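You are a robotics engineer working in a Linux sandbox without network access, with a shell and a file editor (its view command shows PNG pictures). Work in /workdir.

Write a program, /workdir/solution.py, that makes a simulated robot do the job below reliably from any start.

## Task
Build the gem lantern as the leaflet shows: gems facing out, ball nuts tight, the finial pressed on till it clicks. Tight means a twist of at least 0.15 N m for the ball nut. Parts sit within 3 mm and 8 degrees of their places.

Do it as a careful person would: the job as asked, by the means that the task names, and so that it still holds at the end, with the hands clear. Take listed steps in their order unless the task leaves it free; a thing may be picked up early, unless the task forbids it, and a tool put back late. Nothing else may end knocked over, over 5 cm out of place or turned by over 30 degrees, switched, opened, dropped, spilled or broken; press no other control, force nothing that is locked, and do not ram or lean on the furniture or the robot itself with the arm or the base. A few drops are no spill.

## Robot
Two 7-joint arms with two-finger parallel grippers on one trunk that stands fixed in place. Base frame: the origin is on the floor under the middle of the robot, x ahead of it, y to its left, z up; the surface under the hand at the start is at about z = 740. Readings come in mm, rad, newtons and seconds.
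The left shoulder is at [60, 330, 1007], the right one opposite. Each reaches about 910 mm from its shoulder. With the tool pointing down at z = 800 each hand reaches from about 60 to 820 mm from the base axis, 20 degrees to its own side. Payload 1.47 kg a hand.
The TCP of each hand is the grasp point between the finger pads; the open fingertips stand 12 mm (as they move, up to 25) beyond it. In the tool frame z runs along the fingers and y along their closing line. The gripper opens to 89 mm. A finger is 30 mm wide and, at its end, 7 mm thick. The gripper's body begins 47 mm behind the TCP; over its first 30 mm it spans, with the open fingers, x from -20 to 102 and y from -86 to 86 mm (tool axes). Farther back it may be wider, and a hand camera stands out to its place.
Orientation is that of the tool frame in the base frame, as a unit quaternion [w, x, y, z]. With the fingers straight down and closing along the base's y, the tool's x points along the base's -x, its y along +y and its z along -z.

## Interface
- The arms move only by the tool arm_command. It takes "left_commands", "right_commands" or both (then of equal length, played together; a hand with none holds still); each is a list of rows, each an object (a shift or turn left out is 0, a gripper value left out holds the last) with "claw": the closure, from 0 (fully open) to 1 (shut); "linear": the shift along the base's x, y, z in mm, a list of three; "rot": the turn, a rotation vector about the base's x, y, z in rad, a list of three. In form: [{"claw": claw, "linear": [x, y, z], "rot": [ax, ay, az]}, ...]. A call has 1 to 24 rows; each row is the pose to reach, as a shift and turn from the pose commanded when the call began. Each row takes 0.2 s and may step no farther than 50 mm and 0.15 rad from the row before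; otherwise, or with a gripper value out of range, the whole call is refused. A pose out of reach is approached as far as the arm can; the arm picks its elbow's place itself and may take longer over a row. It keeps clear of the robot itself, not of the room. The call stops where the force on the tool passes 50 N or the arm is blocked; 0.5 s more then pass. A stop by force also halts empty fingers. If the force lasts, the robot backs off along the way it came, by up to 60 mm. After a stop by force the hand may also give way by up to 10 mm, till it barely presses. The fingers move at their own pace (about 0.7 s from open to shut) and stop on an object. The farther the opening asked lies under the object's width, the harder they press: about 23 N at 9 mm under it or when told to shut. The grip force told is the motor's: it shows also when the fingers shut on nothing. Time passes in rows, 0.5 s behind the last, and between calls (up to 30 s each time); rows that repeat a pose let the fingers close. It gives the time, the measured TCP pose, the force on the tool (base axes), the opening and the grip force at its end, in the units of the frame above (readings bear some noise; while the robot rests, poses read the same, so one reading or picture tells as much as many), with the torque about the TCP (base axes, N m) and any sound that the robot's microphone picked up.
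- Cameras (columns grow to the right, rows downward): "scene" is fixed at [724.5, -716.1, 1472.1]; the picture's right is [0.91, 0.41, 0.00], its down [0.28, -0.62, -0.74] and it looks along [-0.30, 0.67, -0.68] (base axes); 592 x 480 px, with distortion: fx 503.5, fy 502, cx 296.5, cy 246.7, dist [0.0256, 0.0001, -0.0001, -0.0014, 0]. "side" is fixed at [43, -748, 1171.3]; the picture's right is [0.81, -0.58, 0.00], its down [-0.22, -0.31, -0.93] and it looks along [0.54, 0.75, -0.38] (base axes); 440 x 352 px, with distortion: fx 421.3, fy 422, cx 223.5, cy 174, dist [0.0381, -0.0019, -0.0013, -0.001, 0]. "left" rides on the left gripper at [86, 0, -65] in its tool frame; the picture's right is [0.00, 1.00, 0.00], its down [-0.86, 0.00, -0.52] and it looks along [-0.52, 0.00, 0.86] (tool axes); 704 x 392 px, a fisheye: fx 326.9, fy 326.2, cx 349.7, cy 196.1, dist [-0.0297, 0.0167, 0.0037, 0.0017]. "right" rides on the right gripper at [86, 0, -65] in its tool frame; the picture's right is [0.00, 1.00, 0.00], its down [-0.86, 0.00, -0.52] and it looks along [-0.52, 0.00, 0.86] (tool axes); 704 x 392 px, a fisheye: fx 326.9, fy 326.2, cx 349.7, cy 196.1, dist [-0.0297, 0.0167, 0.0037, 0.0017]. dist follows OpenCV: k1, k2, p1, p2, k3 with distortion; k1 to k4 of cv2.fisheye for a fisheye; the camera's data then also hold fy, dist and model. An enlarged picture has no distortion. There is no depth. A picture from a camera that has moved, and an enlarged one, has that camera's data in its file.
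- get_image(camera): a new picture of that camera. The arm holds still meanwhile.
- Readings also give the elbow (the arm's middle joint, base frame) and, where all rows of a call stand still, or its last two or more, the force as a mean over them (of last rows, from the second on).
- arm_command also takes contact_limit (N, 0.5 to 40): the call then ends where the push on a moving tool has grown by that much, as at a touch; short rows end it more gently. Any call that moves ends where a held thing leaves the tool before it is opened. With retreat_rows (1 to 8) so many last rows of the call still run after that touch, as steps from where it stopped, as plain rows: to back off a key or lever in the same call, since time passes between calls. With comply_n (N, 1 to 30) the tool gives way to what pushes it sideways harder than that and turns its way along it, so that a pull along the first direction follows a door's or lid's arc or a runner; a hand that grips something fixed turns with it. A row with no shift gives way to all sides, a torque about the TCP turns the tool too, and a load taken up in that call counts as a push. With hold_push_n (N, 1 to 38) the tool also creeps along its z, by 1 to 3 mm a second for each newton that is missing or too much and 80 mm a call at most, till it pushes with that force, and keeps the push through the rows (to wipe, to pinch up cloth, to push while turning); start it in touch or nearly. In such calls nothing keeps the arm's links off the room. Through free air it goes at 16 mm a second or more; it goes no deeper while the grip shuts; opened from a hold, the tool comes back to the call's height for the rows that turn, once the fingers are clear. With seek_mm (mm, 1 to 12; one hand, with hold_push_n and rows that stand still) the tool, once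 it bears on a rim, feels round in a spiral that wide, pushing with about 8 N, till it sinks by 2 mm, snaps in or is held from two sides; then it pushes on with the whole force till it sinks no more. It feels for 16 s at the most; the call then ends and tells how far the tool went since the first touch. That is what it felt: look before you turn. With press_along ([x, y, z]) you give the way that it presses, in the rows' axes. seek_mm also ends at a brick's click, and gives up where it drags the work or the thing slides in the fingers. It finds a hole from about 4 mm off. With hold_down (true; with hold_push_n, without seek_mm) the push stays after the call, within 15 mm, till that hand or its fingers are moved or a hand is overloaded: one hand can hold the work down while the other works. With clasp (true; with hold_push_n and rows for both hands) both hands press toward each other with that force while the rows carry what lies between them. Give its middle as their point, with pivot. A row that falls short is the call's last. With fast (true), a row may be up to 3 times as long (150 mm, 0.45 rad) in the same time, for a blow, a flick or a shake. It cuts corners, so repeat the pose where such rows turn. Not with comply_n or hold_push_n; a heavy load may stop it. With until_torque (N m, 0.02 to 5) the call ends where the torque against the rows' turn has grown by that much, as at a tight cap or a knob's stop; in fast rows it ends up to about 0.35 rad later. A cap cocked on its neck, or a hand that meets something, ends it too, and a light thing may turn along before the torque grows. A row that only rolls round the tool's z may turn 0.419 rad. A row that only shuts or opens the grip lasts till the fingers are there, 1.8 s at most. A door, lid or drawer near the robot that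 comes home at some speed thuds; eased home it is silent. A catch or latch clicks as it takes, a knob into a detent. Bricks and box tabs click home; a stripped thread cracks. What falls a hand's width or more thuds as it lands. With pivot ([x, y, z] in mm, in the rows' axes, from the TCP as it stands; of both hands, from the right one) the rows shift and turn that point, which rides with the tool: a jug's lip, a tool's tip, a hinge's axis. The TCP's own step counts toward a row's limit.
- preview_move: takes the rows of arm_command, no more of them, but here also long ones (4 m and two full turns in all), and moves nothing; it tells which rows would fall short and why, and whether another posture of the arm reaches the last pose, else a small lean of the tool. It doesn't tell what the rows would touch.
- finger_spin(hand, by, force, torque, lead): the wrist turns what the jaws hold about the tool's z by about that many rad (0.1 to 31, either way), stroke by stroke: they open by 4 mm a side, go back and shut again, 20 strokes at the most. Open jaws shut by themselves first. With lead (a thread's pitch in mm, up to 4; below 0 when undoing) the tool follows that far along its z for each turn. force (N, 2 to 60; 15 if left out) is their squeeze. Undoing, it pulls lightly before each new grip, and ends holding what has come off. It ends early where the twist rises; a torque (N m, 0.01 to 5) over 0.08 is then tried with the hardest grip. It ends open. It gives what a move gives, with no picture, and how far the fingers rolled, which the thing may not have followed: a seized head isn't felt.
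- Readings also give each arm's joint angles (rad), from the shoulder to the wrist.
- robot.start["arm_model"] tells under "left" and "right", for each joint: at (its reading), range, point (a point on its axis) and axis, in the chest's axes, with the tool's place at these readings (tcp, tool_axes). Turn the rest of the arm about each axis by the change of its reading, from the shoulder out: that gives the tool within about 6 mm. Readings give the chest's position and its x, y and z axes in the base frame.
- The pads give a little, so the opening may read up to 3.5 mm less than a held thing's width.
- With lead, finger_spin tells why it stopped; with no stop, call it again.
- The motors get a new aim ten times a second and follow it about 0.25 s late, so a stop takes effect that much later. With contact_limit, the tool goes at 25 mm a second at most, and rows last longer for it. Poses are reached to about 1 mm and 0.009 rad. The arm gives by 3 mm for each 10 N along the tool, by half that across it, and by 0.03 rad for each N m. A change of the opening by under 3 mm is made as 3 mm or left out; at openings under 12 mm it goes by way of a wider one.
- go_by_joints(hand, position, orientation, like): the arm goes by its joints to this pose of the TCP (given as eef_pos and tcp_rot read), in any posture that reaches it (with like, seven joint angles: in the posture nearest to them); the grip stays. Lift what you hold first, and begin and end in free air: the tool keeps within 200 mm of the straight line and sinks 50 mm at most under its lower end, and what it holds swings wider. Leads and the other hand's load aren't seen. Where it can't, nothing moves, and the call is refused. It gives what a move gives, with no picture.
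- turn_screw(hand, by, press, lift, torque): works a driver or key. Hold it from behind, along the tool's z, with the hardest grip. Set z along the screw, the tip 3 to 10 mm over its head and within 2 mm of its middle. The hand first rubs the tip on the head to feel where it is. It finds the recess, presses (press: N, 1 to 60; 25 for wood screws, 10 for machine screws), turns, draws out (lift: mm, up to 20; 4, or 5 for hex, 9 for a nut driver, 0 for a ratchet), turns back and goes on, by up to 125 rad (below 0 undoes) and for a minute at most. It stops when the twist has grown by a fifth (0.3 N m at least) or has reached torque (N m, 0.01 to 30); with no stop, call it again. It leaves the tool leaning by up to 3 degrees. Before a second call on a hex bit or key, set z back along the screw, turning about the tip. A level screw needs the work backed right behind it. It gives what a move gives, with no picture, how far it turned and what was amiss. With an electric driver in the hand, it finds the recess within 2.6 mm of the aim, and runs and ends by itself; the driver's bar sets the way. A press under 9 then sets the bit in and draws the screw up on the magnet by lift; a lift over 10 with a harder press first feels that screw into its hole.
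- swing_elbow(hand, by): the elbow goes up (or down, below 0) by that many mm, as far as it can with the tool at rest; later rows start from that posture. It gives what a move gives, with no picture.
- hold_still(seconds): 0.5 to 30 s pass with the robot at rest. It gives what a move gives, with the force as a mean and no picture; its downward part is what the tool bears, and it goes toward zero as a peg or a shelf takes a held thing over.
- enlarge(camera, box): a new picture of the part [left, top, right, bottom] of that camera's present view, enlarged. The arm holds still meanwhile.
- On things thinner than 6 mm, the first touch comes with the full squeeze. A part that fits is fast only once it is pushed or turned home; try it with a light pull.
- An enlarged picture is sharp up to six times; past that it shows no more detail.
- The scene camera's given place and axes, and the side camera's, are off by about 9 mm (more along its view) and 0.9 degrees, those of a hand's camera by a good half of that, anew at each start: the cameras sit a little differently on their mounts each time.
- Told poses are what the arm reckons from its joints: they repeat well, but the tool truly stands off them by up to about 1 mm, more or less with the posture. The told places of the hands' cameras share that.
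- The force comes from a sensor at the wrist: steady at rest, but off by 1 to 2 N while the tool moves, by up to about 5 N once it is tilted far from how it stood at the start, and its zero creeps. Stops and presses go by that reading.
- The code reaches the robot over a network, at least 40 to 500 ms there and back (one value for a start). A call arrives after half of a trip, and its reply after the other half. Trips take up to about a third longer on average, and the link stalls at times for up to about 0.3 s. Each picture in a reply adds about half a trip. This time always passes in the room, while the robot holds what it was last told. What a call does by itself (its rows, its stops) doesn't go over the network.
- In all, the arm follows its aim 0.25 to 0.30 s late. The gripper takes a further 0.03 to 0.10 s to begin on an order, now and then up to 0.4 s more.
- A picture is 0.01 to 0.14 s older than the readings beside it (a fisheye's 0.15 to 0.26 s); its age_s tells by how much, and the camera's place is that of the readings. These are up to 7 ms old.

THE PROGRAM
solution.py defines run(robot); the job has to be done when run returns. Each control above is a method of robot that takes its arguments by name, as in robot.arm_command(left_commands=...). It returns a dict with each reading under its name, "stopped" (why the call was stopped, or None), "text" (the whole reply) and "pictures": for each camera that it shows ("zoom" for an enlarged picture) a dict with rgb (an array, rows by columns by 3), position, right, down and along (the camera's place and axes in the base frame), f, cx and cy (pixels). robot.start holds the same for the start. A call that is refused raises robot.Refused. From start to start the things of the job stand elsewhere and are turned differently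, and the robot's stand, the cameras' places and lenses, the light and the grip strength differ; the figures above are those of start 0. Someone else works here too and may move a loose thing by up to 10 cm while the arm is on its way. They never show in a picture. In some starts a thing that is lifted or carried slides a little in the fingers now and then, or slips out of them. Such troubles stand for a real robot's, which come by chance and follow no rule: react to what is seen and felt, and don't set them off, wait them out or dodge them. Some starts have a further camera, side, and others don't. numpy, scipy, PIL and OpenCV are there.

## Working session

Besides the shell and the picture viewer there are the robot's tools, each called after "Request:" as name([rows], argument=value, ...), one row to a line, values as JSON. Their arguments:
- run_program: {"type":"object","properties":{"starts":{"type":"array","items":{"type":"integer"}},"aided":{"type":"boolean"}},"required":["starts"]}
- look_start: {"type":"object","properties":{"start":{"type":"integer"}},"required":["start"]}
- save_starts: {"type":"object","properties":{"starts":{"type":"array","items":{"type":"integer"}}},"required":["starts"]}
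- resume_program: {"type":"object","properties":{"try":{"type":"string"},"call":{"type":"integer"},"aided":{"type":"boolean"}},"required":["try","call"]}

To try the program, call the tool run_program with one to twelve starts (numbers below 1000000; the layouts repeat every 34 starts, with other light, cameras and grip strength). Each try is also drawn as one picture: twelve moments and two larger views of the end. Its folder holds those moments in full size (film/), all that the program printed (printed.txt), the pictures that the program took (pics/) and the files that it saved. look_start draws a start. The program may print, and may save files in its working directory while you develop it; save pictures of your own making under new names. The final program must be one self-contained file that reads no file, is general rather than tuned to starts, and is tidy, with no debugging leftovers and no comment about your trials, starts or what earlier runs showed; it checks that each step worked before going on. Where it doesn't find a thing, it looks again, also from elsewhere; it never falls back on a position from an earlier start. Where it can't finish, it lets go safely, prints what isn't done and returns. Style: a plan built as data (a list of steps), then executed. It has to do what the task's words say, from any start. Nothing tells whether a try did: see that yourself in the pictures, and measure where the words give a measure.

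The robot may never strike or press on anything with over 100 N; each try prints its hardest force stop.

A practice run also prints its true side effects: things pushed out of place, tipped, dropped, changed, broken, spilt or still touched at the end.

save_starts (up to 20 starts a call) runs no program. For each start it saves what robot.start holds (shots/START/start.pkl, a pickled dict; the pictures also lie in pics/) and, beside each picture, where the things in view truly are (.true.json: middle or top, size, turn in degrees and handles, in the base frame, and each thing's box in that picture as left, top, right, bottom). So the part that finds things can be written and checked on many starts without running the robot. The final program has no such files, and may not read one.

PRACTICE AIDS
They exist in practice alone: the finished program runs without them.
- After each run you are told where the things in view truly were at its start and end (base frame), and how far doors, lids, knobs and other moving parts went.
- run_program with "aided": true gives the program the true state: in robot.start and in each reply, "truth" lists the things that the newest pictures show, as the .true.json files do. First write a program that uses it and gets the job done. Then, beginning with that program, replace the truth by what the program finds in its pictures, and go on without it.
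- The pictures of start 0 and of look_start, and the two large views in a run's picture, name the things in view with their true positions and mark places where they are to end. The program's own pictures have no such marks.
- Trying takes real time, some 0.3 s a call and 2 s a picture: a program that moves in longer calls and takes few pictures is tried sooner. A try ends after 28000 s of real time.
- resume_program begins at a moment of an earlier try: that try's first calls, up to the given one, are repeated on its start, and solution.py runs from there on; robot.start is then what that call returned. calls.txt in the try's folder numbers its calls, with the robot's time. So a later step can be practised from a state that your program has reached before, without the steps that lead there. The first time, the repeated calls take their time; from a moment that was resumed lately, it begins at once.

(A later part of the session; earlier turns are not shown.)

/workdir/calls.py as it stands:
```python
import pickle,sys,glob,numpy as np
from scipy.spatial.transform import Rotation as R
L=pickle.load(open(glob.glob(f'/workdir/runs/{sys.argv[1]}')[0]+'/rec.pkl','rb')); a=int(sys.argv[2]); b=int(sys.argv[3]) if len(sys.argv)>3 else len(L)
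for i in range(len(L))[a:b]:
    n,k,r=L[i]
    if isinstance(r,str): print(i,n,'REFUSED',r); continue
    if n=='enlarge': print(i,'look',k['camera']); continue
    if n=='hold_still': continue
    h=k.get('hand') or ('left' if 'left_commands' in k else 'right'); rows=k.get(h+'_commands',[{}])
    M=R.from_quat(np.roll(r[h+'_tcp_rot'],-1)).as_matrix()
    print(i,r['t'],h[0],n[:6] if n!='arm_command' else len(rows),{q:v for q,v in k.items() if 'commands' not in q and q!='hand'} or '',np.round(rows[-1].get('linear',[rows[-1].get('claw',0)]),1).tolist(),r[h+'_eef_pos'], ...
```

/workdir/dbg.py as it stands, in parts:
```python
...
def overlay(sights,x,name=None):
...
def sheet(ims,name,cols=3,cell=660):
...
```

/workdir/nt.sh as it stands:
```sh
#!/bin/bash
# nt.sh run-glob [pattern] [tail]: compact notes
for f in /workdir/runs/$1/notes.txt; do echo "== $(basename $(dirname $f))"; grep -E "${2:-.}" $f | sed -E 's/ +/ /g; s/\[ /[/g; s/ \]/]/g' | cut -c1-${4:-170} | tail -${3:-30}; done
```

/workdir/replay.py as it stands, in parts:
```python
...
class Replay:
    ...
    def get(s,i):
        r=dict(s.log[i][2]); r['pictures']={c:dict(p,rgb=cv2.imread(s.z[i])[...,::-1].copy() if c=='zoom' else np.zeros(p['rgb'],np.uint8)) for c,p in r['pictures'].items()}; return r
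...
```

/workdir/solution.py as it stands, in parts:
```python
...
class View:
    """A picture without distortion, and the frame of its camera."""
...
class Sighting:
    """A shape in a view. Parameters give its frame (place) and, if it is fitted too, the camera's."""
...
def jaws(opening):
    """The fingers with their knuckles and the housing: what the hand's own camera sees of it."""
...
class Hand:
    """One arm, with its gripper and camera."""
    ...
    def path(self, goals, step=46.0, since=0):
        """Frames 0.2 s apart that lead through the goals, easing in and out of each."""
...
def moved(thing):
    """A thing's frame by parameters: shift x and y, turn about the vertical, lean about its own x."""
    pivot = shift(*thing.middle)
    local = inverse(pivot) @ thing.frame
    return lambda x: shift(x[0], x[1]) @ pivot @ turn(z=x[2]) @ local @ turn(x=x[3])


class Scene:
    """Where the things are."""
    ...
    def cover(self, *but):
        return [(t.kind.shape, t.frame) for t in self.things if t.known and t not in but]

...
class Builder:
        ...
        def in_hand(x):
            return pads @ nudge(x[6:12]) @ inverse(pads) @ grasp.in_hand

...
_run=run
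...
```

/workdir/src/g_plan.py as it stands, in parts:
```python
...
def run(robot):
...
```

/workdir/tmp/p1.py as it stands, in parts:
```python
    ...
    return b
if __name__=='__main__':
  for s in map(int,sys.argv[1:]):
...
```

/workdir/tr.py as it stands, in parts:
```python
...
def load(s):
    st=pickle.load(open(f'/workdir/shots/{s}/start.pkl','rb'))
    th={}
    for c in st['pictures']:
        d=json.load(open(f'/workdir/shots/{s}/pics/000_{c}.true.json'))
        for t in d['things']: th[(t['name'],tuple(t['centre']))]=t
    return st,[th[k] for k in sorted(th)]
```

```bash
cd /workdir && python3 calls.py '017_start5' -30 | cut -c1-230; ls runs/017_start5 | grep -v '^d[0-9]'; ls runs/017_start5/film; python3 - <<'E'
import pickle
L=pickle.load(open('/workdir/runs/017_start5/rec.pkl','rb'))
for i,(n,k,r) in enumerate(L):
    if isinstance(r,dict) and any(w in r.get('text','') for w in ('sound','click','thud','heard')):
        t=r['text']; print(i,n,[l for l in t.split('\n') if any(w in l for w in ('sound','click','thud','heard'))])
print(list(L[-1][2].keys()))
E
```

```text
624 look left
625 1616.6 l 1  [-1.3, -0.2, -15.3] [311.7, -47.3, 794.6] yaw 162 tilt 54 F [-1.0, -0.9, 0.8] w 34.8 
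626 1618.4 l 6 {'contact_limit': 5} [0.2, 0.3, -23.3] [311.8, -47.9, 771.5] yaw 162 tilt 55 F [-1.5, -0.7, 1.1] w 34.8 
628 look left
629 1620.6 l 1  [0.1, 0.5, -3.1] [311.4, -47.0, 768.3] yaw 162 tilt 54 F [-1.0, -0.6, 0.7] w 34.8 
630 1621.6 l 1  [0.9] [311.4, -46.9, 768.4] yaw 162 tilt 54 F [-1.1, -0.5, 1.1] w 20.9 
631 1628.0 l 22  [104.0, 121.7, 194.2] [414.9, 74.8, 961.4] yaw -143 tilt 26 F [-0.2, 0.3, 0.2] w 20.9 
632 1629.8 l 6  [19.3, 22.5, -0.1] [435.0, 97.0, 962.2] yaw -136 tilt 34 F [0.2, 0.0, -0.2] w 20.9 
633 1634.3 r 17  [213.8, 375.2, 8.1] [504.8, -144.8, 1054.2] yaw 110 tilt 28 F [-0.2, -1.2, 0.4] w 66.5 
634 1635.3 r 1  [0.0] [504.8, -144.9, 1054.3] yaw 110 tilt 28 F [0.0, -1.1, 0.5] w 88.8 
636 look left
637 look right
638 1640.1 l 1  [-1.9, 0.5, 0.5] [432.7, 97.7, 962.0] yaw -136 tilt 36 F [0.4, -0.3, 0.2] w 20.9 
639 1642.5 l 5 {'contact_limit': 4} [0.1, -0.4, -16.5] [432.8, 97.7, 946.0] yaw -136 tilt 36 F [0.0, -0.1, -0.2] w 20.9 
641 look left
642 look right
643 1645.6 l 3 {'contact_limit': 5} [-0.2, 0.0, -4.5] [432.5, 97.2, 942.4] yaw -136 tilt 36 F [0.0, 0.0, -0.1] w 20.9 
644 1647.0 l 4 {'contact_limit': 5} [0.1, 0.5, -3.5] [432.6, 97.3, 938.8] yaw -136 tilt 36 F [-0.1, 0.0, 0.0] w 20.9 
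645 1647.8 l 1 {'contact_limit': 5} [0.0, 0.4, -3.4] [432.6, 97.5, 934.9] yaw -136 tilt 36 F [0.1, 0.2, -0.1] w 20.9 
646 1649.0 l 3 {'contact_limit': 5} [0.0, 0.2, -1.5] [432.9, 97.6, 934.0] yaw -136 tilt 36 F [0.0, 0.2, -0.5] w 20.9 
647 1652.0 l 14 {'contact_limit': 5} [-0.3, 0.1, -9.6] [433.1, 98.0, 929.3] yaw -136 tilt 36 F [0.1, -0.1, 0.5] w 20.9 stopped in row 12 (left hand): the force on the tool changed by as much as was asked; the commanded pose now l
648 1652.8 l 1  [0.0, 0.0, -1.5] [433.2, 98.0, 929.2] yaw -136 tilt 36 F [0.0, -0.3, 2.4] w 20.9 
649 1658.2 l 24 {'contact_limit': 28} [-0.5, -0.3, -11.9] [433.5, 97.8, 926.9] yaw -136 tilt 37 F [-4.8, 2.4, 24.2] w 20.9 
650 1659.2 l 2 {'contact_limit': 28} [-0.0, -0.0, -1.0] [433.5, 97.8, 926.6] yaw -136 tilt 37 F [-5.0, 2.4, 24.1] w 20.9 
651 1660.7 l 1  [0.6] [433.5, 97.9, 926.6] yaw -136 tilt 37 F [0.2, 0.2, -0.3] w 32.4 
652 1661.9 l 3  [0.0, 0.0, 63.3] [432.3, 97.7, 978.2] yaw -135 tilt 36 F [0.4, 0.2, -0.6] w 32.4 
calls.txt
film
film.png
notes.txt
pics
printed.txt
rec.pkl
solution.py
00_0s.png
01_40s.png
02_111s.png
03_162s.png
04_230s.png
05_322s.png
06_498s.png
07_692s.png
08_927s.png
09_1123s.png
10_1459s.png
11_1662s.png
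649 arm_command ['heard: snap']
['stopped', 'text', 't', 'left_eef_pos', 'left_tcp_rot', 'left_ft_force', 'left_torque', 'left_gripper_width', 'left_grasp_force', 'left_joint angles', 'left_elbow', 'right_eef_pos', 'right_tcp_rot', 'right_ft_force', 'right_torque', 'right_gripper_width', 'right_grasp_force', 'right_joint angles', 'right_elbow', "left joints allow a turn about the tool's z of", 'chest position', 'chest axes', 'pictures']
```

View /workdir/runs/017_start5/film.png

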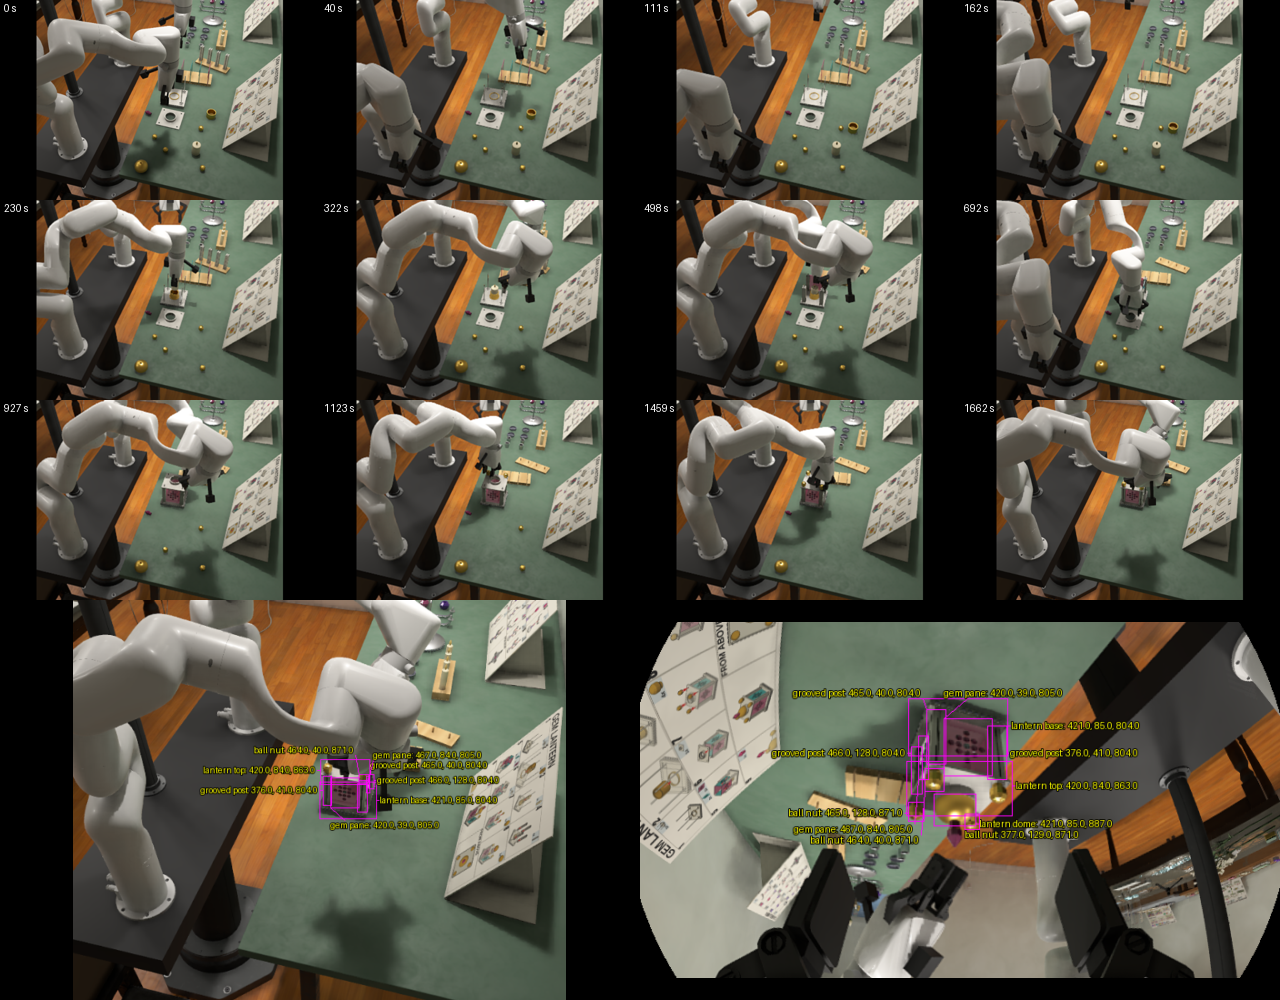

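```bash
cd /workdir && cat runs/017_start5/printed.txt | tail; ./nt.sh 017_start5 . 200 150; python3 - <<'E'
import pickle
L=pickle.load(open('/workdir/runs/017_start5/rec.pkl','rb'))
print(L[649][2]['text'])
E
```

```text
Not done: fit a finial: no finial can be taken to its place.
== 017_start5
leaflet [((1.0), (0.52), [712.0, 37.0], 0)]
post rack [((0.8), (0.96), [580.0, 418.0], 0)]
pane rack [((0.67), (0.77), [502.0, 270.0], 0), ((0.32), (0.6), [529.0, 270.0], 0)]
top [((0.96), (0.84), [435.0, -52.0], 0)]
base [((0.79), (0.94), [422.0, 87.0], 0)]
dome [((0.94), (0.97), [379.0, -348.0], 0)]
holder [((0.83), (0.98), [622.0, 11.0], 0)]
candle [((0.97), (0.93), [584.0, -216.0], 0)]
finial [((0.67), (0.83), [337.0, -56.0], 90)]
nut [((0.93), (0.97), [625.0, -294.0], 0), ((0.92), (0.96), [393.0, -188.0], 0), ((0.92), (0.96), [456.0, -245.0], 0), ((0.95), (0.95), [588.0, -85.0]
nut [((0.93), (0.97), [625.0, -294.0], 0), ((0.92), (0.96), [393.0, -188.0], 0), ((0.92), (0.96), [456.0, -245.0], 0)]
nut [((0.92), (0.96), [393.0, -188.0], 0), ((0.92), (0.96), [456.0, -245.0], 0)]
nut [((0.92), (0.96), [456.0, -245.0], 0)]
plan holder 1.45 left None
see holder left [623.75 0.67 740.] [1.87 -10.21 0.] 0.14
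TROUBLE 103.7 the holder is no longer where it was
holder [((0.82), (0.96), [641.0, -74.0], 0)]
plan holder 1.55 right None
see holder right [640.04 -74.63 740.] [-0.61 -0.21 0.] 0.93
see holder right [639.67 -75.08 740.] [-0.37 -0.45 0.] 0.92
 grip 42.5 [0.2 0.1 -0.1] 22.6 0.47
 align [-0.08 -0.47 0.63 0.11 -0.07 -0.05 0.18 0.09 -0.77 -0.23 -0.22 0. 0.04 -2.21 1.19] [0.92 0.73 0.81 0.83] d01
 close [-0.15 -0.12 0.45 0. 0. 0.01 -0.04 -0.1 0.1 -0.01 -0.14 0. -0.13 -1.95 1.47] [0.99 0.91 0.93 0.93] d02
 down holder [0. 0.] [0.16 0.61 0.54] [-0.5 -0.6 2.5]
plan candle 1.36 right None
see candle right [583.3 -216.27 740.] [-0.87 0.08 0.] 0.98
see candle right [583.02 -216.29 740.] [-0.29 -0.03 0.] 0.99
 grip 36.0 [0. -0.1 -0.1] 24.3 0.51
 align [-0.11 0.73 0.14 -0.17 -0.21 0.03 0.91 0.05 -0.42 0.14 -0.41 0. -0.35 -0.54 1.86] [0.91 0.89 0.79 0.83] d03
 close [-0.02 0.07 0.65 0. 0. -0. 0. -0.02 -0.74 0. 0.1 0. -0.24 -0.87 2.35] [1. 0.95 0.98 0.94] d04
 down candle [0. 0.] [0.3 0.47 2.08] [-0.3 -0.4 2.4]
plan post 3.73 left None
see post left [603.94 407.07 752.] [-0.73 -2.29 0.] 0.89
see post left [603.92 408.1 752.] [-0.02 1.02 0.] 0.95
 grip 18.0 [0.2 0.2 0.6] 23.5 0.11
 align [0.27 -0.37 0.75 0.02 -0.03 -0.06 1.25 -0.03 -1.85 -0.16 -0.34 0.22 0.22 1.21 0.39] [0.92 0.94 0.81 0.84] d05
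 close [-0.43 0.04 0.14 0. 0. 0. -0.15 -0.02 -0.17 0. 0.05 0. -0.14 0.98 0.07] [0.98 0.98 1. 0.97] d06
 down post [0. 0.] [0.07 0.15 0.84] [-0.7 -0.1 2.9]
plan post 3.76 left None
see post left [555.27 425.53 752.] [-0.32 -1.04 0.] 0.98
see post left [554.39 425.38 752.] [-0.89 -0.15 0.] 0.97
 grip 18.0 [0.6 -0.3 0.6] 24.1 0.23
 align [-0.13 0.04 0.91 0.02 -0.05 0.02 1.92 -0.02 -1.17 -0.35 0.07 0.74 0.08 1.37 0.45] [0.95 0.97 0.84 0.83] d07
 close [-0.09 -0.1 0.15 0. 0. 0. -0.03 -0.05 -0.19 -0.01 -0.04 -0.03 -0.13 1.22 0.12] [1. 0.99 1. 0.96] d08
 down post [0. 0.] [0.48 0.06 0.89] [-2.1 -2.1 2.4]
plan post 3.68 left None
see post left [506.56 442.85 752.] [0.04 -0.92 0.] 0.98
see post left [506.48 442.53 752.] [-0.08 -0.32 0.] 0.99
 grip 18.0 [0.5 -0.3 0.1] 24.0 0.34
 align [-0.16 -0.06 1.09 -0.03 -0.09 -0.01 -0.17 -0.06 -1.44 -0.31 0.15 0.62 -0.1 1.41 0.45] [0.93 0.99 0.88 0.86] d09
 close [0.22 0.01 0.13 0. 0. 0.01 -0.03 0. -0.17 -0.02 0.02 -0.05 -0.04 1.33 -0.07] [0.98 0.99 1. 0.96] d10
 down post [0. 0.] [-0.12 -0.7 1.19] [0. 0.2 3.]
plan post 3.77 left None
see post left [652.95 390.91 752.] [-0.79 -1.25 0.] 0.94
see post left [652.83 389.79 752.] [-0.13 -1.11 0.] 0.97
 grip 18.0 [0.7 -0.3 0.4] 24.5 0.0
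 align [0.15 -0.17 0.57 0.07 -0.04 0.01 0.91 -0.01 -1.42 -0.14 0.03 0.14 0.05 1.29 0.1] [0.89 0.94 0.82 0.88] d11
 close [-0.09 0.24 0.33 0. 0. -0.04 0. -0.03 0.15 0. 0.02 -0.01 0.01 1.19 0.05] [0.99 0.99 1. 0.99] d12
 down post [0. 0.] [0.43 -0.06 1.49] [-0.1 0. 3.]
plan pane 2.55 left None
see pane left [574.01 268.2 746.] [-0.3 -3.6 0.] 0.88
see pane left [574.09 271.51 746.] [0.08 3.31 0.] 0.98
 grip 5.5 [0.7 -0.5 0.2] 27.0 1.7
 align [0.45 0.44 1.15 -0.11 -0.02 0.05 1.11 -0.21 -1.78 -0.03 0.08 0. 0.17 1.65 0.3] [0.89 0.71 0.82 0.88] d13
 close [-0.43 0.04 0.77 0. 0. 0.05 -0.44 -0.01 0.06 -0.04 0.05 0. 0.7 -0.53 1.25] [0.9 0.98 0.91 0.95] d14
 down pane [0. 0.] [0.5 -0.01 0.23] [0.6 -1. 2.5]
plan pane 2.87 left None
see pane left [474.91 267.63 746.] [-3.44 -1.46 0.] 0.58
see pane left [476.74 264.37 746.] [1.83 -3.25 0.] 0.65
 grip 5.5 [1.2 -0.2 0.1] 26.5 0.11
 align [-1.06 -0.24 0.93 0.08 0.03 -0.04 -4.13 0.18 -1.08 -0.18 0. 0. -1.18 1.98 -0.42] [0.93 0.83 0.8 0.89] d15
 align [-0.09 -0.09 1.19 0.07 0.02 0.01 0.04 0.02 -0.1 -0.07 -0.08 0. -1.25 1.94 -0.22] [0.92 0.83 0.79 0.89] d16
 close [0.03 -0.15 0.63 0. 0. -0.3 -0.12 0.02 -0.1 0.03 0.02 0. -2.13 2.61 -1.18] [0.92 0.99 0.9 0.95] d17
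 down pane [0. 0.] [0.29 -0.08 0.08] [-0.2 0.5 2.8]
plan pane 1.76 left None
see pane left [425.25 273.74 746.] [-5.11 6. 0.] 0.74
see pane left [427.35 277.41 746.] [2.09 3.67 0.] 0.84
 grip 5.5 [1.2 0.3 0.3] 26.5 2.52
 align [0.87 -0.06 1.19 0.02 -0.05 0.06 11.65 -0.01 1.98 0.12 -1.8 0. -0.24 1.63 -0.01] [0.96 0.76 0.82 0.92] d18
 align [-0.02 0.1 1.25 0.02 -0.01 0.02 -0.05 0.01 -0.09 -0.03 0.04 0. -0.29 1.65 0.14] [0.97 0.71 0.8 0.91] d19
 close [0.15 0.18 0.91 0. 0. -0.03 0.06 -0.03 0.18 -0.07 0.04 0. -0.24 1.79 -0.05] [0.97 0.92 0.88 0.98] d20
 down pane [0. 0.] [0.05 -0.23 -0.21] [0.2 0.3 2.8]
plan pane 2.31 left None
see pane left [519.08 279.82 746.] [-7.25 9.38 0.] 0.7
see pane left [521.31 280.68 746.] [2.22 0.85 0.] 0.84
 grip 5.5 [0.5 -0.4 0.4] 26.8 2.35
 align [0.32 1.04 1.15 0.09 -0.01 0.01 11.73 0.08 -0.85 -0. 0.08 0. -0.1 2.94 -0.14] [0.8 0.79 0.78 0.88] d21
 align [-0.1 -0.01 1.08 -0.03 -0.08 0.04 -0.42 -0.01 0.08 0.02 -0.17 0. -0.12 2.83 -0.21] [0.79 0.8 0.74 0.87] d22
 close [0.09 -0.38 0.47 0. 0. -0.07 -0.43 -0.01 0.1 -0.02 -0.08 0. 0.17 1.62 -0.] [0.88 0.91 0.92 0.96] d23
 down pane [0. 0.] [0.12 -0.16 -0.16] [-0.6 -0.4 2.8]
plan top 0.82 left None
see top left [433.69 -52.81 740.] [-0.88 -0.59 0.] 0.77
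see top left [433.69 -52.88 740.] [-0. -0.07 0.] 0.77
 grip 55.9 [-0.3 -0.4 0.1] 24.6 0.26
 align [0.37 -1.48 1.09 0.21 0.01 -0.24 0.77 -0.08 -0.86 -0.13 -0.29 0.15 -0.35 1.77 -0.24] [0.84 0.88 0.86 0.9] d24
 close [-0.3 -0.13 0.99 0. 0. 0.02 0.01 0.03 -0.1 -0.01 -0.03 -0.01 -0.61 1.2 0.26] [0.75 0.85 0.86 0.92] d25
 down top [0. 0.] [-0.02 -0.45 4.48] [-0.7 0. 2.4]
 down top [0.9 0.] [-0.12 -0.25 4.38] [-3.8 0. 2.4]
 down top [0.45 0.78] [0.18 0.65 4.48] [-6.1 0. 3.2]
 down top [-0.45 0.78] [0.08 0.85 4.48] [-4.3 0.1 2.4]
 down top [-0.9 0.] [-0.32 0.85 4.58] [-1.1 0. 2.4]
 down top [-0.45 -0.78] [-0.02 -0.75 -0.52] [-1.8 2.8 2.3]
plan nut 3.39 left None
see nut left [392.01 -187.66 740.] [-0.52 -0.13 0.] 0.97
see nut left [391.78 -187.72 740.] [-0.23 -0.05 0.] 0.94
 grip 22.3 [0.2 -0.3 0.4] 25.7 0.26
 align [0.07 0.81 -0.11 0.14 0.15 0.07 2.74 -0.08 -2.63 0. -3.1 0.21 0.73 1.12 0.19] [0.74 0. 0.56 0.86] d26
TROUBLE 783.3 the nut is not seen in the fingers
 align [-0.26 0.7 -0.34 0.14 0.14 0.05 0.73 -0. -1.73 0.04 4.12 0.46 0.44 0.84 0.24] [0.88 0.7 0.57 0.85] d27
 close [-0.26 -0.21 -0.64 0. 0. 0. -0.16 -0.07 0.18 0. 0.06 -0. 0.01 0.77 -0.31] [0.95 0.82 0.58 0.84] d28
 down nut [0. 0.] [-0.04 0.55 6.3] [-0.7 0.4 2.6]
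spin fingers rolled: 19.548 | strokes: 7 [0.76 0.75 0.7] 34.3 [0.1 -0.2 -0.2]
spin fingers rolled: 15.708 | strokes: 6 [0.96 1.15 0.2] 34.3 [0. -0.1 -0.1]
spin fingers rolled: 2.304 | strokes: 3 | stopped: the twist at the wrist rose to the torque asked for [0.86 0.95 1.] 34.3 [0.3 0.2 -0.2]
plan nut 3.63 right None
see nut right [455.85 -244.39 740.] [-0.37 0.15 0.] 0.97
see nut right [455.41 -244.24 740.] [-0.44 0.16 0.] 0.94
 grip 22.1 [0.1 -0.2 0.1] 24.0 0.41
 align [0.97 0.58 0.62 0.07 0.18 -0.69 1.13 0.02 -1.73 -0.03 3.91 -0.24 0.45 -2.14 1.2] [0.94 0.89 0.91 0.76] d29
 close [-0.12 -0.07 0.69 0. 0. -0.01 -0.12 -0.03 0.21 -0.01 0.01 -0.01 0.16 -1.47 1.73] [0.95 0.99 0.93 0.88] d30
 down nut [0. 0.] [-0.08 -0.7 5.36] [-1.1 -0.8 2.2]
spin fingers rolled: 17.802 | strokes: 7 [0.32 -0.9 3.76] 34.3 [0.3 -0.2 0.]
spin fingers rolled: 15.359 | strokes: 6 [0.52 -0.5 1.56] 34.3 [0.3 -0.2 -0.1]
spin fingers rolled: 4.922 | strokes: 4 | stopped: the twist at the wrist rose to the torque asked for [0.32 -0.7 0.56] 34.3 [0.3 0. -0.2]
plan nut 3.57 right None
see nut right [624.06 -294.27 740.] [-0.97 -0.57 0.] 0.96
see nut right [623.69 -294.41 740.] [-0.38 -0.14 0.] 0.91
 grip 22.8 [0.2 -0.3 0.] 26.0 0.16
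 align [-0.36 -0.12 0.54 0.18 0.1 0.31 0.79 0. -0.74 -0.07 1.85 0.64 0.84 -2.31 1.61] [0.86 0.8 0.71 0.75] d31
 close [-0.02 0.01 0.72 0. 0. -0.06 0.03 0.01 0.07 -0.01 0.08 0.02 0.77 -2.07 2.14] [0.97 0.81 0.87 0.87] d32
 down nut [0. 0.] [0.24 -0.53 5.17] [0.3 -4. 2.4]
spin fingers rolled: 17.104 | strokes: 6 [-0.56 -0.93 2.57] 34.3 [0.2 -0.4 -0.1]
spin fingers rolled: 18.675 | strokes: 7 [-2.16 -0.53 1.77] 34.3 [0.3 -0.5 -0.3]
spin fingers rolled: 2.304 | strokes: 3 | stopped: the twist at the wrist rose to the torque asked for [-1.66 -1.53 1.77] 34.3 [0.1 -0.3 -0.2]
plan nut 3.51 right None
see nut right [587.2 -85.35 740.] [-0.91 -0.71 0.] 1.0
see nut right [586.76 -85.32 740.] [-0.44 0.03 0.] 0.96
 grip 22.8 [0.4 -0.2 -0.3] 26.1 0.0
 align [-2.93 -3.36 0.56 0.17 -0.04 -1.23 0.48 -0.13 -0.8 -0.14 2.26 -0.43 0.76 -2.51 1.9] [0.96 0.66 0.6 0.75] d33
 align [-0.26 0.04 0.71 0.08 -0.01 -0.27 0.35 -0.02 -0.03 -0.05 -2.51 -0.67 0.81 -2.52 1.79] [0.8 0.74 0.68 0.71] d34
 close [-0.1 -0.16 1.02 0. 0. -0.05 -0.18 0.13 -0.07 -0. 0.21 0.01 0.79 -2.68 2.13] [0.97 0.82 0.77 0.85] d35
 down nut [0. 0.] [0.89 -0.24 4.96] [2.6 0.7 1.4]
spin fingers rolled: 17.104 | strokes: 6 [0.59 -0.64 4.06] 34.8 [0.3 -0.5 -0.5]
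spin fingers rolled: 18.85 | strokes: 7 [1.49 0.46 3.16] 34.8 [0.2 -0.5 -0.3]
spin fingers rolled: 1.868 | strokes: 3 | stopped: the twist at the wrist rose to the torque asked for [1.19 -0.64 2.46] 34.3 [0.1 -0.5 -0.4]
plan dome 3.62 right None
see dome right [378.91 -349.33 740.] [-0.58 -1.82 0.] 0.85
see dome right [378.23 -348.85 740.] [-0.68 0.48 0.] 0.92
 grip 54.5 [0.3 -0.4 -0.3] 27.1 0.41
 align [0.59 -1.13 0.61 0.2 0.08 -0.41 1.28 0.25 -1.46 0.14 -0.1 0. 0.78 -2.79 1.48] [0.78 0.72 0.67 0.71] d36
 close [0.2 0.29 0.76 0. 0. -0.09 0.06 0.07 -0.11 0.03 0.06 0. 0.9 -1.97 1.9] [0.8 0.86 0.86 0.82] d37
 down dome [0. 0.] [-0.17 -0.24 -0.57] [-0.2 -1. 2.2]
plan finial 9.46 left None
see finial left [337.15 -54.98 749.5] [-0.23 1.32 0.] 0.76
see finial left [337.06 -54.94 749.5] [-0.09 0.04 0.] 0.82
 grip 20.9 [-1.1 -0.5 1.1] 26.6 54.75
 align [-0.69 1.77 -0.47 -0.03 -0.07 0.01 1.69 -0.07 -0.8 -0.02 1.66 0. -0.24 1.4 -0.13] [0.81 0.76 0.81 0.7] d38
 close [-0.08 0.28 -0.58 0. 0. -0. 0.13 0.01 -0.05 0.01 -0.02 0. -0.11 1.58 -0.08] [0.82 0.82 0.89 0.89] d39
 down finial [0. 0.] [0.59 0.29 0.84] [0. -0.3 2.4]
press : [[1.0, 0.0, 0.0005], [0.0, 1.0, 0.0], [-0.0005, 0.0, 1.0]] [0.89 0.09 -1.76] [-5. 2.4 24.1]
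TROUBLE 1661.9 the left arm stopped short: out of reach
plan finial inf None None
TROUBLE 1661.9 no finial can be taken to its place
plan finial inf None None
TROUBLE 1661.9 no finial can be taken to its place
plan finial inf None None
TROUBLE 1661.9 no finial can be taken to its place
t: 1658.2
left_eef_pos: [433.5, 97.8, 926.9]
left_tcp_rot: [0.125, 0.88, 0.349, -0.296]
left_ft_force: [-4.8, 2.4, 24.2]
left_torque: [-0.23, 0.47, -0.11]
left_gripper_width: 20.9
left_grasp_force: 26.6
left_joint angles: [0.867, 0.222, -0.639, 1.986, 0.672, 1.435, 0.716]
left_elbow: [151.9, 270.0, 1283.9]
right_eef_pos: [504.4, -144.9, 1054.5]
right_tcp_rot: [-0.141, 0.796, -0.555, -0.199]
right_ft_force: [-0.1, -1.0, 0.3]
right_torque: [0.13, -0.05, -0.03]
right_gripper_width: 88.8
right_grasp_force: 0.0
right_joint angles: [0.367, 0.042, -0.206, 1.798, 0.497, 1.424, 1.274]
right_elbow: [122.9, -317.0, 1297.9]
left joints allow a turn about the tool's z of: [3.84, -2.618]
chest position: [-0.5, 0.1, 1006.9]
chest axes: [[1.0, 0.0, 0.0005], [0.0, 1.0, 0.0], [-0.0005, 0.0, 1.0]]
heard: snap
```

```bash
cd /workdir && python3 - <<'E'
import pickle,glob,subprocess
for f in sorted(glob.glob('runs/01[3-7]_*/rec.pkl')):
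    L=pickle.load(open(f,'rb'))
    picks=sum(1 for n,k,r in L if isinstance(r,dict) and n=='arm_command' and 'claw' in (k.get('left_commands') or k.get('right_commands'))[0] and max(r['left_grasp_force'],r['right_grasp_force'])>15)
    print(f,len(L),'grips',picks)
    for i,(n,k,r) in enumerate(L):
        if isinstance(r,dict) and 'left the tool' in (r.get('stopped') or ''):
            print(subprocess.run(['python3','calls.py',f.split('/')[1],str(i-1),str(i+2)],capture_output=True,text=True).stdout)
            print([l for l in r['text'].split('\n') if 'heard' in l or 'stopped' in l])
E
cat replay.py | head -50; cat mk.sh
```

```text
runs/013_start14/rec.pkl 73 grips 2
runs/013_start5/rec.pkl 87 grips 2
runs/014_start14/rec.pkl 249 grips 12
runs/014_start5/rec.pkl 167 grips 7
runs/015_start14/rec.pkl 471 grips 18
runs/015_start5/rec.pkl 68 grips 2
runs/016_start14/rec.pkl 241 grips 11
239 438.9 l 1  [1.0] [447.4, 342.5, 824.3] yaw -92 tilt 2 F [-0.2, 0.3, 0.1] w 5.6 
240 440.8 l 22  [54.2, -137.4, 144.6] [447.2, 342.7, 967.9] yaw -92 tilt 2 F [0.2, 0.2, 0.2] w 0.0 stopped in row 5 (left hand): the held thing left the tool; the commanded pose is now the measured one

['stopped in row 5 (left hand): the held thing left the tool; the commanded pose is now the measured one']
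runs/016_start5/rec.pkl 56 grips 0
runs/017_start14/rec.pkl 416 grips 14
397 738.1 l 1  [0.9] [432.3, -275.4, 768.0] yaw -179 tilt 0 F [0.3, 0.8, 0.8] w 22.8 
398 740.8 l 21  [114.6, 478.1, 152.9] [449.5, -206.5, 866.1] yaw -173 tilt 0 F [0.3, 0.6, 0.5] w 12.4 stopped in row 8 (left hand): the held thing left the tool; the commanded pose is now the measured one
399 745.5 l 17  [97.4, 409.2, 54.8] [547.2, 202.8, 920.4] yaw -134 tilt 0 F [0.2, 0.8, 0.4] w 12.4 

['stopped in row 8 (left hand): the held thing left the tool; the commanded pose is now the measured one']
runs/017_start5/rec.pkl 653 grips 20
import pickle,glob,cv2,numpy as np
class Done(BaseException): pass
class Replay:
    class Refused(Exception): pass
    def __init__(s,folder,stop=None):
        s.dir=glob.glob(f'/workdir/runs/{folder}')[0]; s.log=pickle.load(open(s.dir+'/rec.pkl','rb')); s.i=0; s.stop=stop or len(s.log)
        s.files=sorted(glob.glob(s.dir+'/pics/*zoom.png'),key=lambda f:int(f.split('/')[-1].split('_')[0])); s.z={}
        for i,(n,k,r) in enumerate(s.log):
            if n=='enlarge' and not isinstance(r,str): s.z[i]=s.files[len(s.z)]
        s.start=s.get(0)
    def get(s,i):
        r=dict(s.log[i][2]); r['pictures']={c:dict(p,rgb=cv2.imread(s.z[i])[...,::-1].copy() if c=='zoom' else np.zeros(p['rgb'],np.uint8)) for c,p in r['pictures'].items()}; return r
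    def __getattr__(s,name):
        def f(**kw):
            s.i+=1
            if s.i>=s.stop: raise Done('end')
            if s.log[s.i][0]!=name: raise Done(f'diverged at {s.i}: {name} vs {s.log[s.i][0]}')
            if isinstance(s.log[s.i][2],str): raise s.Refused(s.log[s.i][2])
            return s.get(s.i)
        return f
#!/bin/bash
cd /workdir; cat src/{a_geom,b_parts,c_hand,d_scene,e_grasp,f_build,g_plan,y_note,z_rec}.py > solution.py; python3 -c "compile(open('solution.py').read(),'s','exec')"
```

```bash
cd /workdir && cat tmp/cap.py; sed -n 1,60p dbg.py
```

```text
# replay a run with its own solution.py, capturing align() sightings
import sys,pickle,importlib.util,os
sys.path.insert(0,'/workdir')
from replay import *
def capture(run,stop=None):
    r=Replay(run,stop); spec=importlib.util.spec_from_file_location('S',r.dir+'/solution.py'); S=importlib.util.module_from_spec(spec); sys.modules['S']=S; spec.loader.exec_module(S)
    out=[]; S.debug=lambda s,x: out.append((s,x.copy(),[(q.place(x),q.camera(x) if q.camera else q.view.frame) for q in s]))
    try: S._run(r)
    except Done as e: print(e)
    return S,out
import cv2,numpy as np
def overlay(sights,x,name=None):
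    ims={}
    for s in sights:
        im=ims.setdefault(id(s.view),s.view.rgb[...,::-1].copy())
        for p in s.sample(x)[1]:
            cv2.circle(im,(int(round(p[0]*16)),int(round(p[1]*16))),12,(0,0,255),-1,cv2.LINE_AA,4)
    ims=list(ims.values())
    if name: sheet(ims,name)
    return ims
def sheet(ims,name,cols=3,cell=660):
    out=[]
    for m in ims:
        s=cell/max(m.shape[:2]); r=cv2.resize(m,None,fx=s,fy=s,interpolation=cv2.INTER_AREA if s<1 else cv2.INTER_CUBIC)
        if r.ndim==2: r=cv2.cvtColor(r,cv2.COLOR_GRAY2BGR)
        c=np.zeros((cell,cell,3),np.uint8); c[:r.shape[0],:r.shape[1]]=r[:cell,:cell]; out.append(c)
    cols=min(cols,len(out))
    while len(out)%cols: out.append(np.zeros_like(out[0]))
    cv2.imwrite(name,np.vstack([np.hstack(out[i:i+cols]) for i in range(0,len(out),cols)]))
def ortho(v,frame,half,res=None,grid=10,n=660):
    g=np.linspace(-half,half,n); X,Y=np.meshgrid(g,-g)
    P=np.stack([X,Y,0*X],-1)@frame[:3,:3].T+frame[:3,3]
    u=v.project(P).astype(np.float32)
    im=cv2.remap(v.rgb[...,::-1].copy(),u[...,0],u[...,1],cv2.INTER_CUBIC)
    if grid:
        o=im.copy()
        for k in range(-int(half//grid),int(half//grid)+1):
            p=int(round((k*grid+half)/(2*half)*(n-1)))
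            cv2.line(o,(p,0),(p,n),(255,255,0) if k else (0,0,255),1); cv2.line(o,(0,p),(n,p),(255,255,0) if k else (0,0,255),1)
        im=cv2.addWeighted(im,0.7,o,0.3,0)
    return im
```

```bash
cd /workdir && cat > tmp/cap2.py <<'E'
# replay a run with its own solution.py; dump state before each step and at each locate (with its view)
import sys,pickle,importlib.util,os,copy
sys.path.insert(0,'/workdir')
from replay import *
def state(b):
    T=b.scene.things
    return dict(things=[(t.kind.name,t.frame.copy(),T.index(t.on) if t.on else None,t.lost,t.hue) for t in T],bare=np.packbits(b.scene.bare),
        hands=[(h.mount.copy(),h.table.copy(),h.grasp and (T.index(h.grasp.thing),h.grasp.in_hand.copy(),h.grasp.width)) for h in b.hands],parallax=b.parallax.copy())
def vdump(v,op): return dict(rgb=v.rgb,f=v.f,centre=v.centre,frame=v.frame,table=v.table.copy(),tool=v.tool,opening=op)
def capture(run):
    r=Replay(run); spec=importlib.util.spec_from_file_location('S',r.dir+'/solution.py'); S=importlib.util.module_from_spec(spec); sys.modules['S']=S; spec.loader.exec_module(S)
    S.debug=lambda s,x: None
    out=dict(steps=[],locates=[]); last=[None]
    co=S.carry_out
    def carry(b,*a): out['steps'].append((r.i,state(b))); return co(b,*a)
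    S.carry_out=carry
    lk=S.Hand.look
    def look(h,p): v=lk(h,p); last[0]=vdump(v,h.opening); return v
    S.Hand.look=look
    lo=S.Builder.locate
    def locate(b,hand,thing,span,*a,**k):
        e=dict(state=state(b),thing=b.scene.things.index(thing),span=span,call=r.i,hand=hand.name)
        try: return lo(b,hand,thing,span,*a,**k)
        finally: e['view']=last[0]; e['after']=thing.frame.copy(); out['locates'].append(e)
    S.Builder.locate=locate
    try: S._run(r)
    except Done as e: print(e)
    pickle.dump(out,open(r.dir+'/cap.pkl','wb'))
    print(run,[s[0] for s in out['steps']],len(out['locates']))
if __name__=='__main__':
    for a in sys.argv[1:]: capture(a)
E
(time python3 tmp/cap2.py 017_start5) 2>&1 | tail -5 & (python3 tmp/cap2.py 017_start14 2>&1 | tail -3); wait
```

```text
Not done: fit a nut: the nut is not seen in the fingers.
017_start14 [0, 54, 54, 81, 112, 146, 174, 202, 232, 262, 291, 322, 356, 386] 24
017_start5 [0, 54, 54, 130, 157, 190, 218, 246, 276, 306, 339, 373, 407, 453, 489, 523, 556, 590, 617] 35

real	2m48.254s
user	2m42.151s
sys	0m2.207s
```

```bash
cd /workdir && cat > tmp/ld.py <<'E'
import sys,pickle,glob,numpy as np
sys.path.insert(0,'/workdir')
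import solution as S, dbg
def scene(st):
    sc=S.Scene([np.array([60,330,1007.]),np.array([60,-330,1007.])])
    for t,(n,f,on,lost,hue) in zip(sc.things,st['things']):
        assert t.kind.name==n; t.frame=f.copy(); t.on=None if on is None else sc.things[on]; t.lost=lost; t.hue=hue
    sc.bare=np.unpackbits(st['bare'])[:sc.bare.size].reshape(sc.bare.shape)
    return sc
def view(d):
    v=S.View(dict(rgb=d['rgb'],f=d['f'],cx=d['centre'][0]+.5,cy=d['centre'][1]+.5),d['frame'],d['table']); v.tool=d['tool']; v.cover=[(S.jaws(round(d['opening'])),v.tool)]; return v
def cap(run): return pickle.load(open(glob.glob(f'/workdir/runs/{run}')[0]+'/cap.pkl','rb'))
E
cat > tmp/t1.py <<'E'
from ld import *
C=cap('017_start5'); ims=[]
for e in C['locates']:
    sc=scene(e['state']); t=sc.things[e['thing']]
    if t.kind is not S.PANE: continue
    v=view(e['view']); t.frame=e['after']
    s=[S.Sighting(v,t.kind.shape,S.moved(t),sc.cover(t))]
    ims+=dbg.overlay(s,np.zeros(4))
dbg.sheet(ims,'/workdir/tmp/o.png',4,400)
E
cd tmp && python3 t1.py
```

```text
(no output)
```

View /workdir/tmp/o.png

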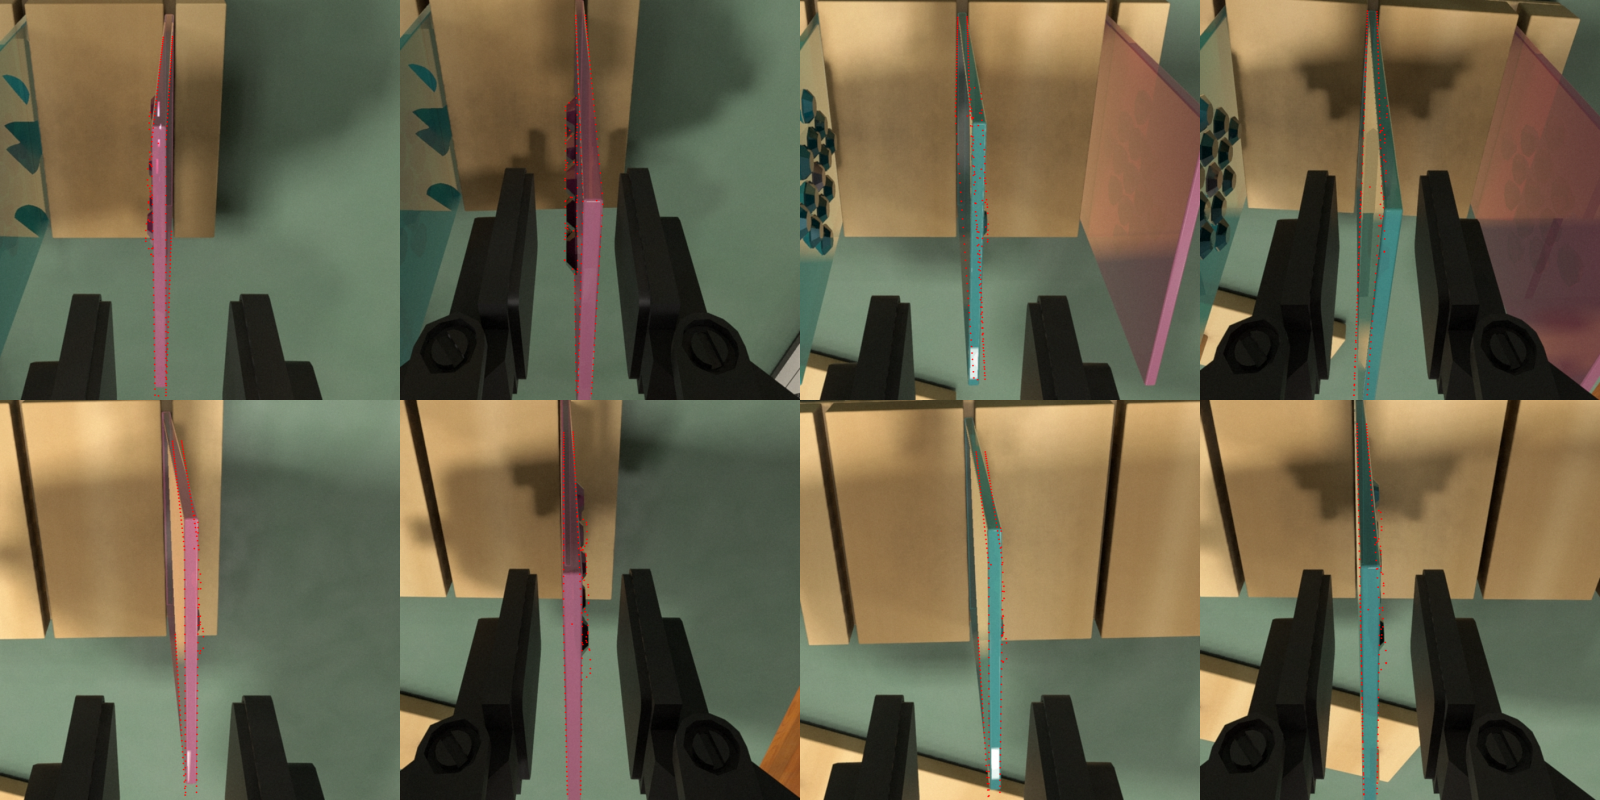

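```bash
cd /workdir && python3 calls.py 017_start5 420 453 | cut -c1-150; python3 - <<'E'
import json,glob
for t in json.load(open(glob.glob('/workdir/shots/5/pics/*scene.true.json')[0])):
    if isinstance(t,dict): print(t['name'],t.get('size'),t.get('foot_top_z'))
    else: print(t)
E
```

```text
420 704.8 l 22  [-11.6, 136.6, 153.0] [422.2, 84.0, 920.6] yaw 178 tilt 0 F [0.3, -0.4, -0.5] w 55.9 
421 706.0 l 3  [-0.4, 4.4, 0.1] [421.8, 88.4, 920.8] yaw -178 tilt 0 F [0.3, -0.6, -0.3] w 55.9 
422 710.7 r 18  [254.6, 397.5, 7.9] [544.0, -122.9, 1053.9] yaw 120 tilt 27 F [-0.1, -0.1, 0.4] w 88.8 
424 look left
425 look right
426 716.4 l 1  [0.3, -2.1, 0.7] [422.4, 86.2, 921.8] yaw -178 tilt 0 F [-0.1, -0.3, -0.4] w 55.9 
427 718.0 l 5 {'contact_limit': 4} [-0.3, 0.1, -17.0] [421.9, 85.7, 904.7] yaw -178 tilt 0 F [0.3, -0.4, -0.5] w 55.9 
429 look left
430 look right
431 721.8 l 3 {'contact_limit': 5} [0.2, 0.5, -4.3] [421.6, 86.2, 899.6] yaw -178 tilt 0 F [0.0, -0.3, -0.6] w 55.9 
432 722.8 l 2 {'contact_limit': 5} [0.6, 0.0, -1.5] [423.1, 86.2, 898.6] yaw -178 tilt 0 F [-0.5, -0.2, -0.5] w 55.9 
433 725.2 l 9 {'contact_limit': 5} [-0.9, 0.0, -6.0] [421.9, 86.5, 892.9] yaw -178 tilt 0 F [0.2, -0.5, -0.3] w 55.9 
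434 726.0 l 1 {'contact_limit': 5} [0.3, -0.3, -3.6] [422.1, 86.1, 889.2] yaw -178 tilt 0 F [0.0, -0.6, -0.5] w 55.9 
435 728.1 l 16 {'contact_limit': 5} [0.1, 0.1, -10.9] [422.1, 85.8, 886.8] yaw -178 tilt 0 F [0.0, -0.6, 0.0] w 55.9 stopped in row 8 (left hand): the
436 728.9 l 1  [0.0, 0.0, -1.5] [422.2, 85.8, 886.8] yaw -178 tilt 0 F [-0.7, 0.0, 2.4] w 55.9 
437 729.9 l 2  [0.9, 0.4, 2.0] [422.2, 86.0, 887.2] yaw -178 tilt 0 F [-2.1, -0.6, -0.6] w 55.9 
438 731.1 l 13 {'contact_limit': 5} [0.9, 0.2, -8.9] [422.2, 86.0, 886.8] yaw -178 tilt 0 F [-1.3, -0.6, -0.1] w 55.9 stopped in row 3 (left hand): th
439 731.9 l 1  [0.0, 0.0, -1.5] [422.1, 86.0, 886.7] yaw -178 tilt 0 F [-3.8, 0.0, 2.4] w 55.9 
440 733.0 l 2  [0.6, 1.0, 2.0] [422.4, 86.7, 887.4] yaw -178 tilt 0 F [-2.3, -1.4, -1.0] w 55.9 
441 734.4 l 13 {'contact_limit': 5} [0.3, 0.3, -9.1] [422.3, 87.0, 886.8] yaw -178 tilt 0 F [-3.5, -0.6, 0.1] w 55.9 stopped in row 5 (left hand): the
442 735.2 l 1  [0.0, 0.0, -1.5] [422.4, 86.9, 886.8] yaw -178 tilt 0 F [-6.1, 0.0, 3.2] w 55.9 
443 736.2 l 2  [-0.6, 0.1, 2.0] [422.3, 87.1, 887.0] yaw -178 tilt 0 F [-2.8, -1.0, -1.0] w 55.9 
444 737.5 l 13 {'contact_limit': 5} [-0.5, -0.1, -8.7] [422.3, 87.1, 886.8] yaw -178 tilt 0 F [-3.1, -0.4, 0.6] w 55.9 stopped in row 4 (left hand): t
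445 738.4 l 1  [0.0, 0.0, -1.5] [422.3, 87.1, 886.8] yaw -178 tilt 0 F [-4.3, 0.1, 2.4] w 55.9 
446 739.4 l 2  [-1.0, -0.9, 2.0] [422.2, 87.5, 887.6] yaw -178 tilt 0 F [-1.2, -0.3, -1.1] w 55.9 
447 741.0 l 14 {'contact_limit': 5} [-0.9, -1.3, -9.3] [421.9, 87.1, 887.0] yaw -178 tilt 0 F [-0.5, -0.4, 0.4] w 55.9 stopped in row 5 (left hand): t
448 741.8 l 1  [0.0, 0.0, -1.5] [421.9, 87.1, 886.9] yaw -178 tilt 0 F [-1.1, 0.0, 2.4] w 55.9 
449 742.8 l 2  [-0.1, -1.6, 2.0] [421.4, 85.6, 887.4] yaw -178 tilt 0 F [-0.2, 1.9, -0.3] w 55.9 
450 745.2 l 13 {'contact_limit': 5} [0.4, -0.1, -9.1] [422.2, 85.5, 882.1] yaw -178 tilt 0 F [-0.1, 0.7, -0.5] w 55.9 stopped in row 9 (left hand): th
451 746.0 l 1  [0.0, 0.0, -1.5] [422.2, 85.5, 881.8] yaw -178 tilt 0 F [-1.8, 2.8, 2.3] w 55.9 
452 747.9 l 1  [0.2] [422.2, 85.5, 881.9] yaw -178 tilt 0 F [-0.1, -0.3, 0.0] w 68.4 
time_s
things
```

View /workdir/runs/017_start5/d25.jpg

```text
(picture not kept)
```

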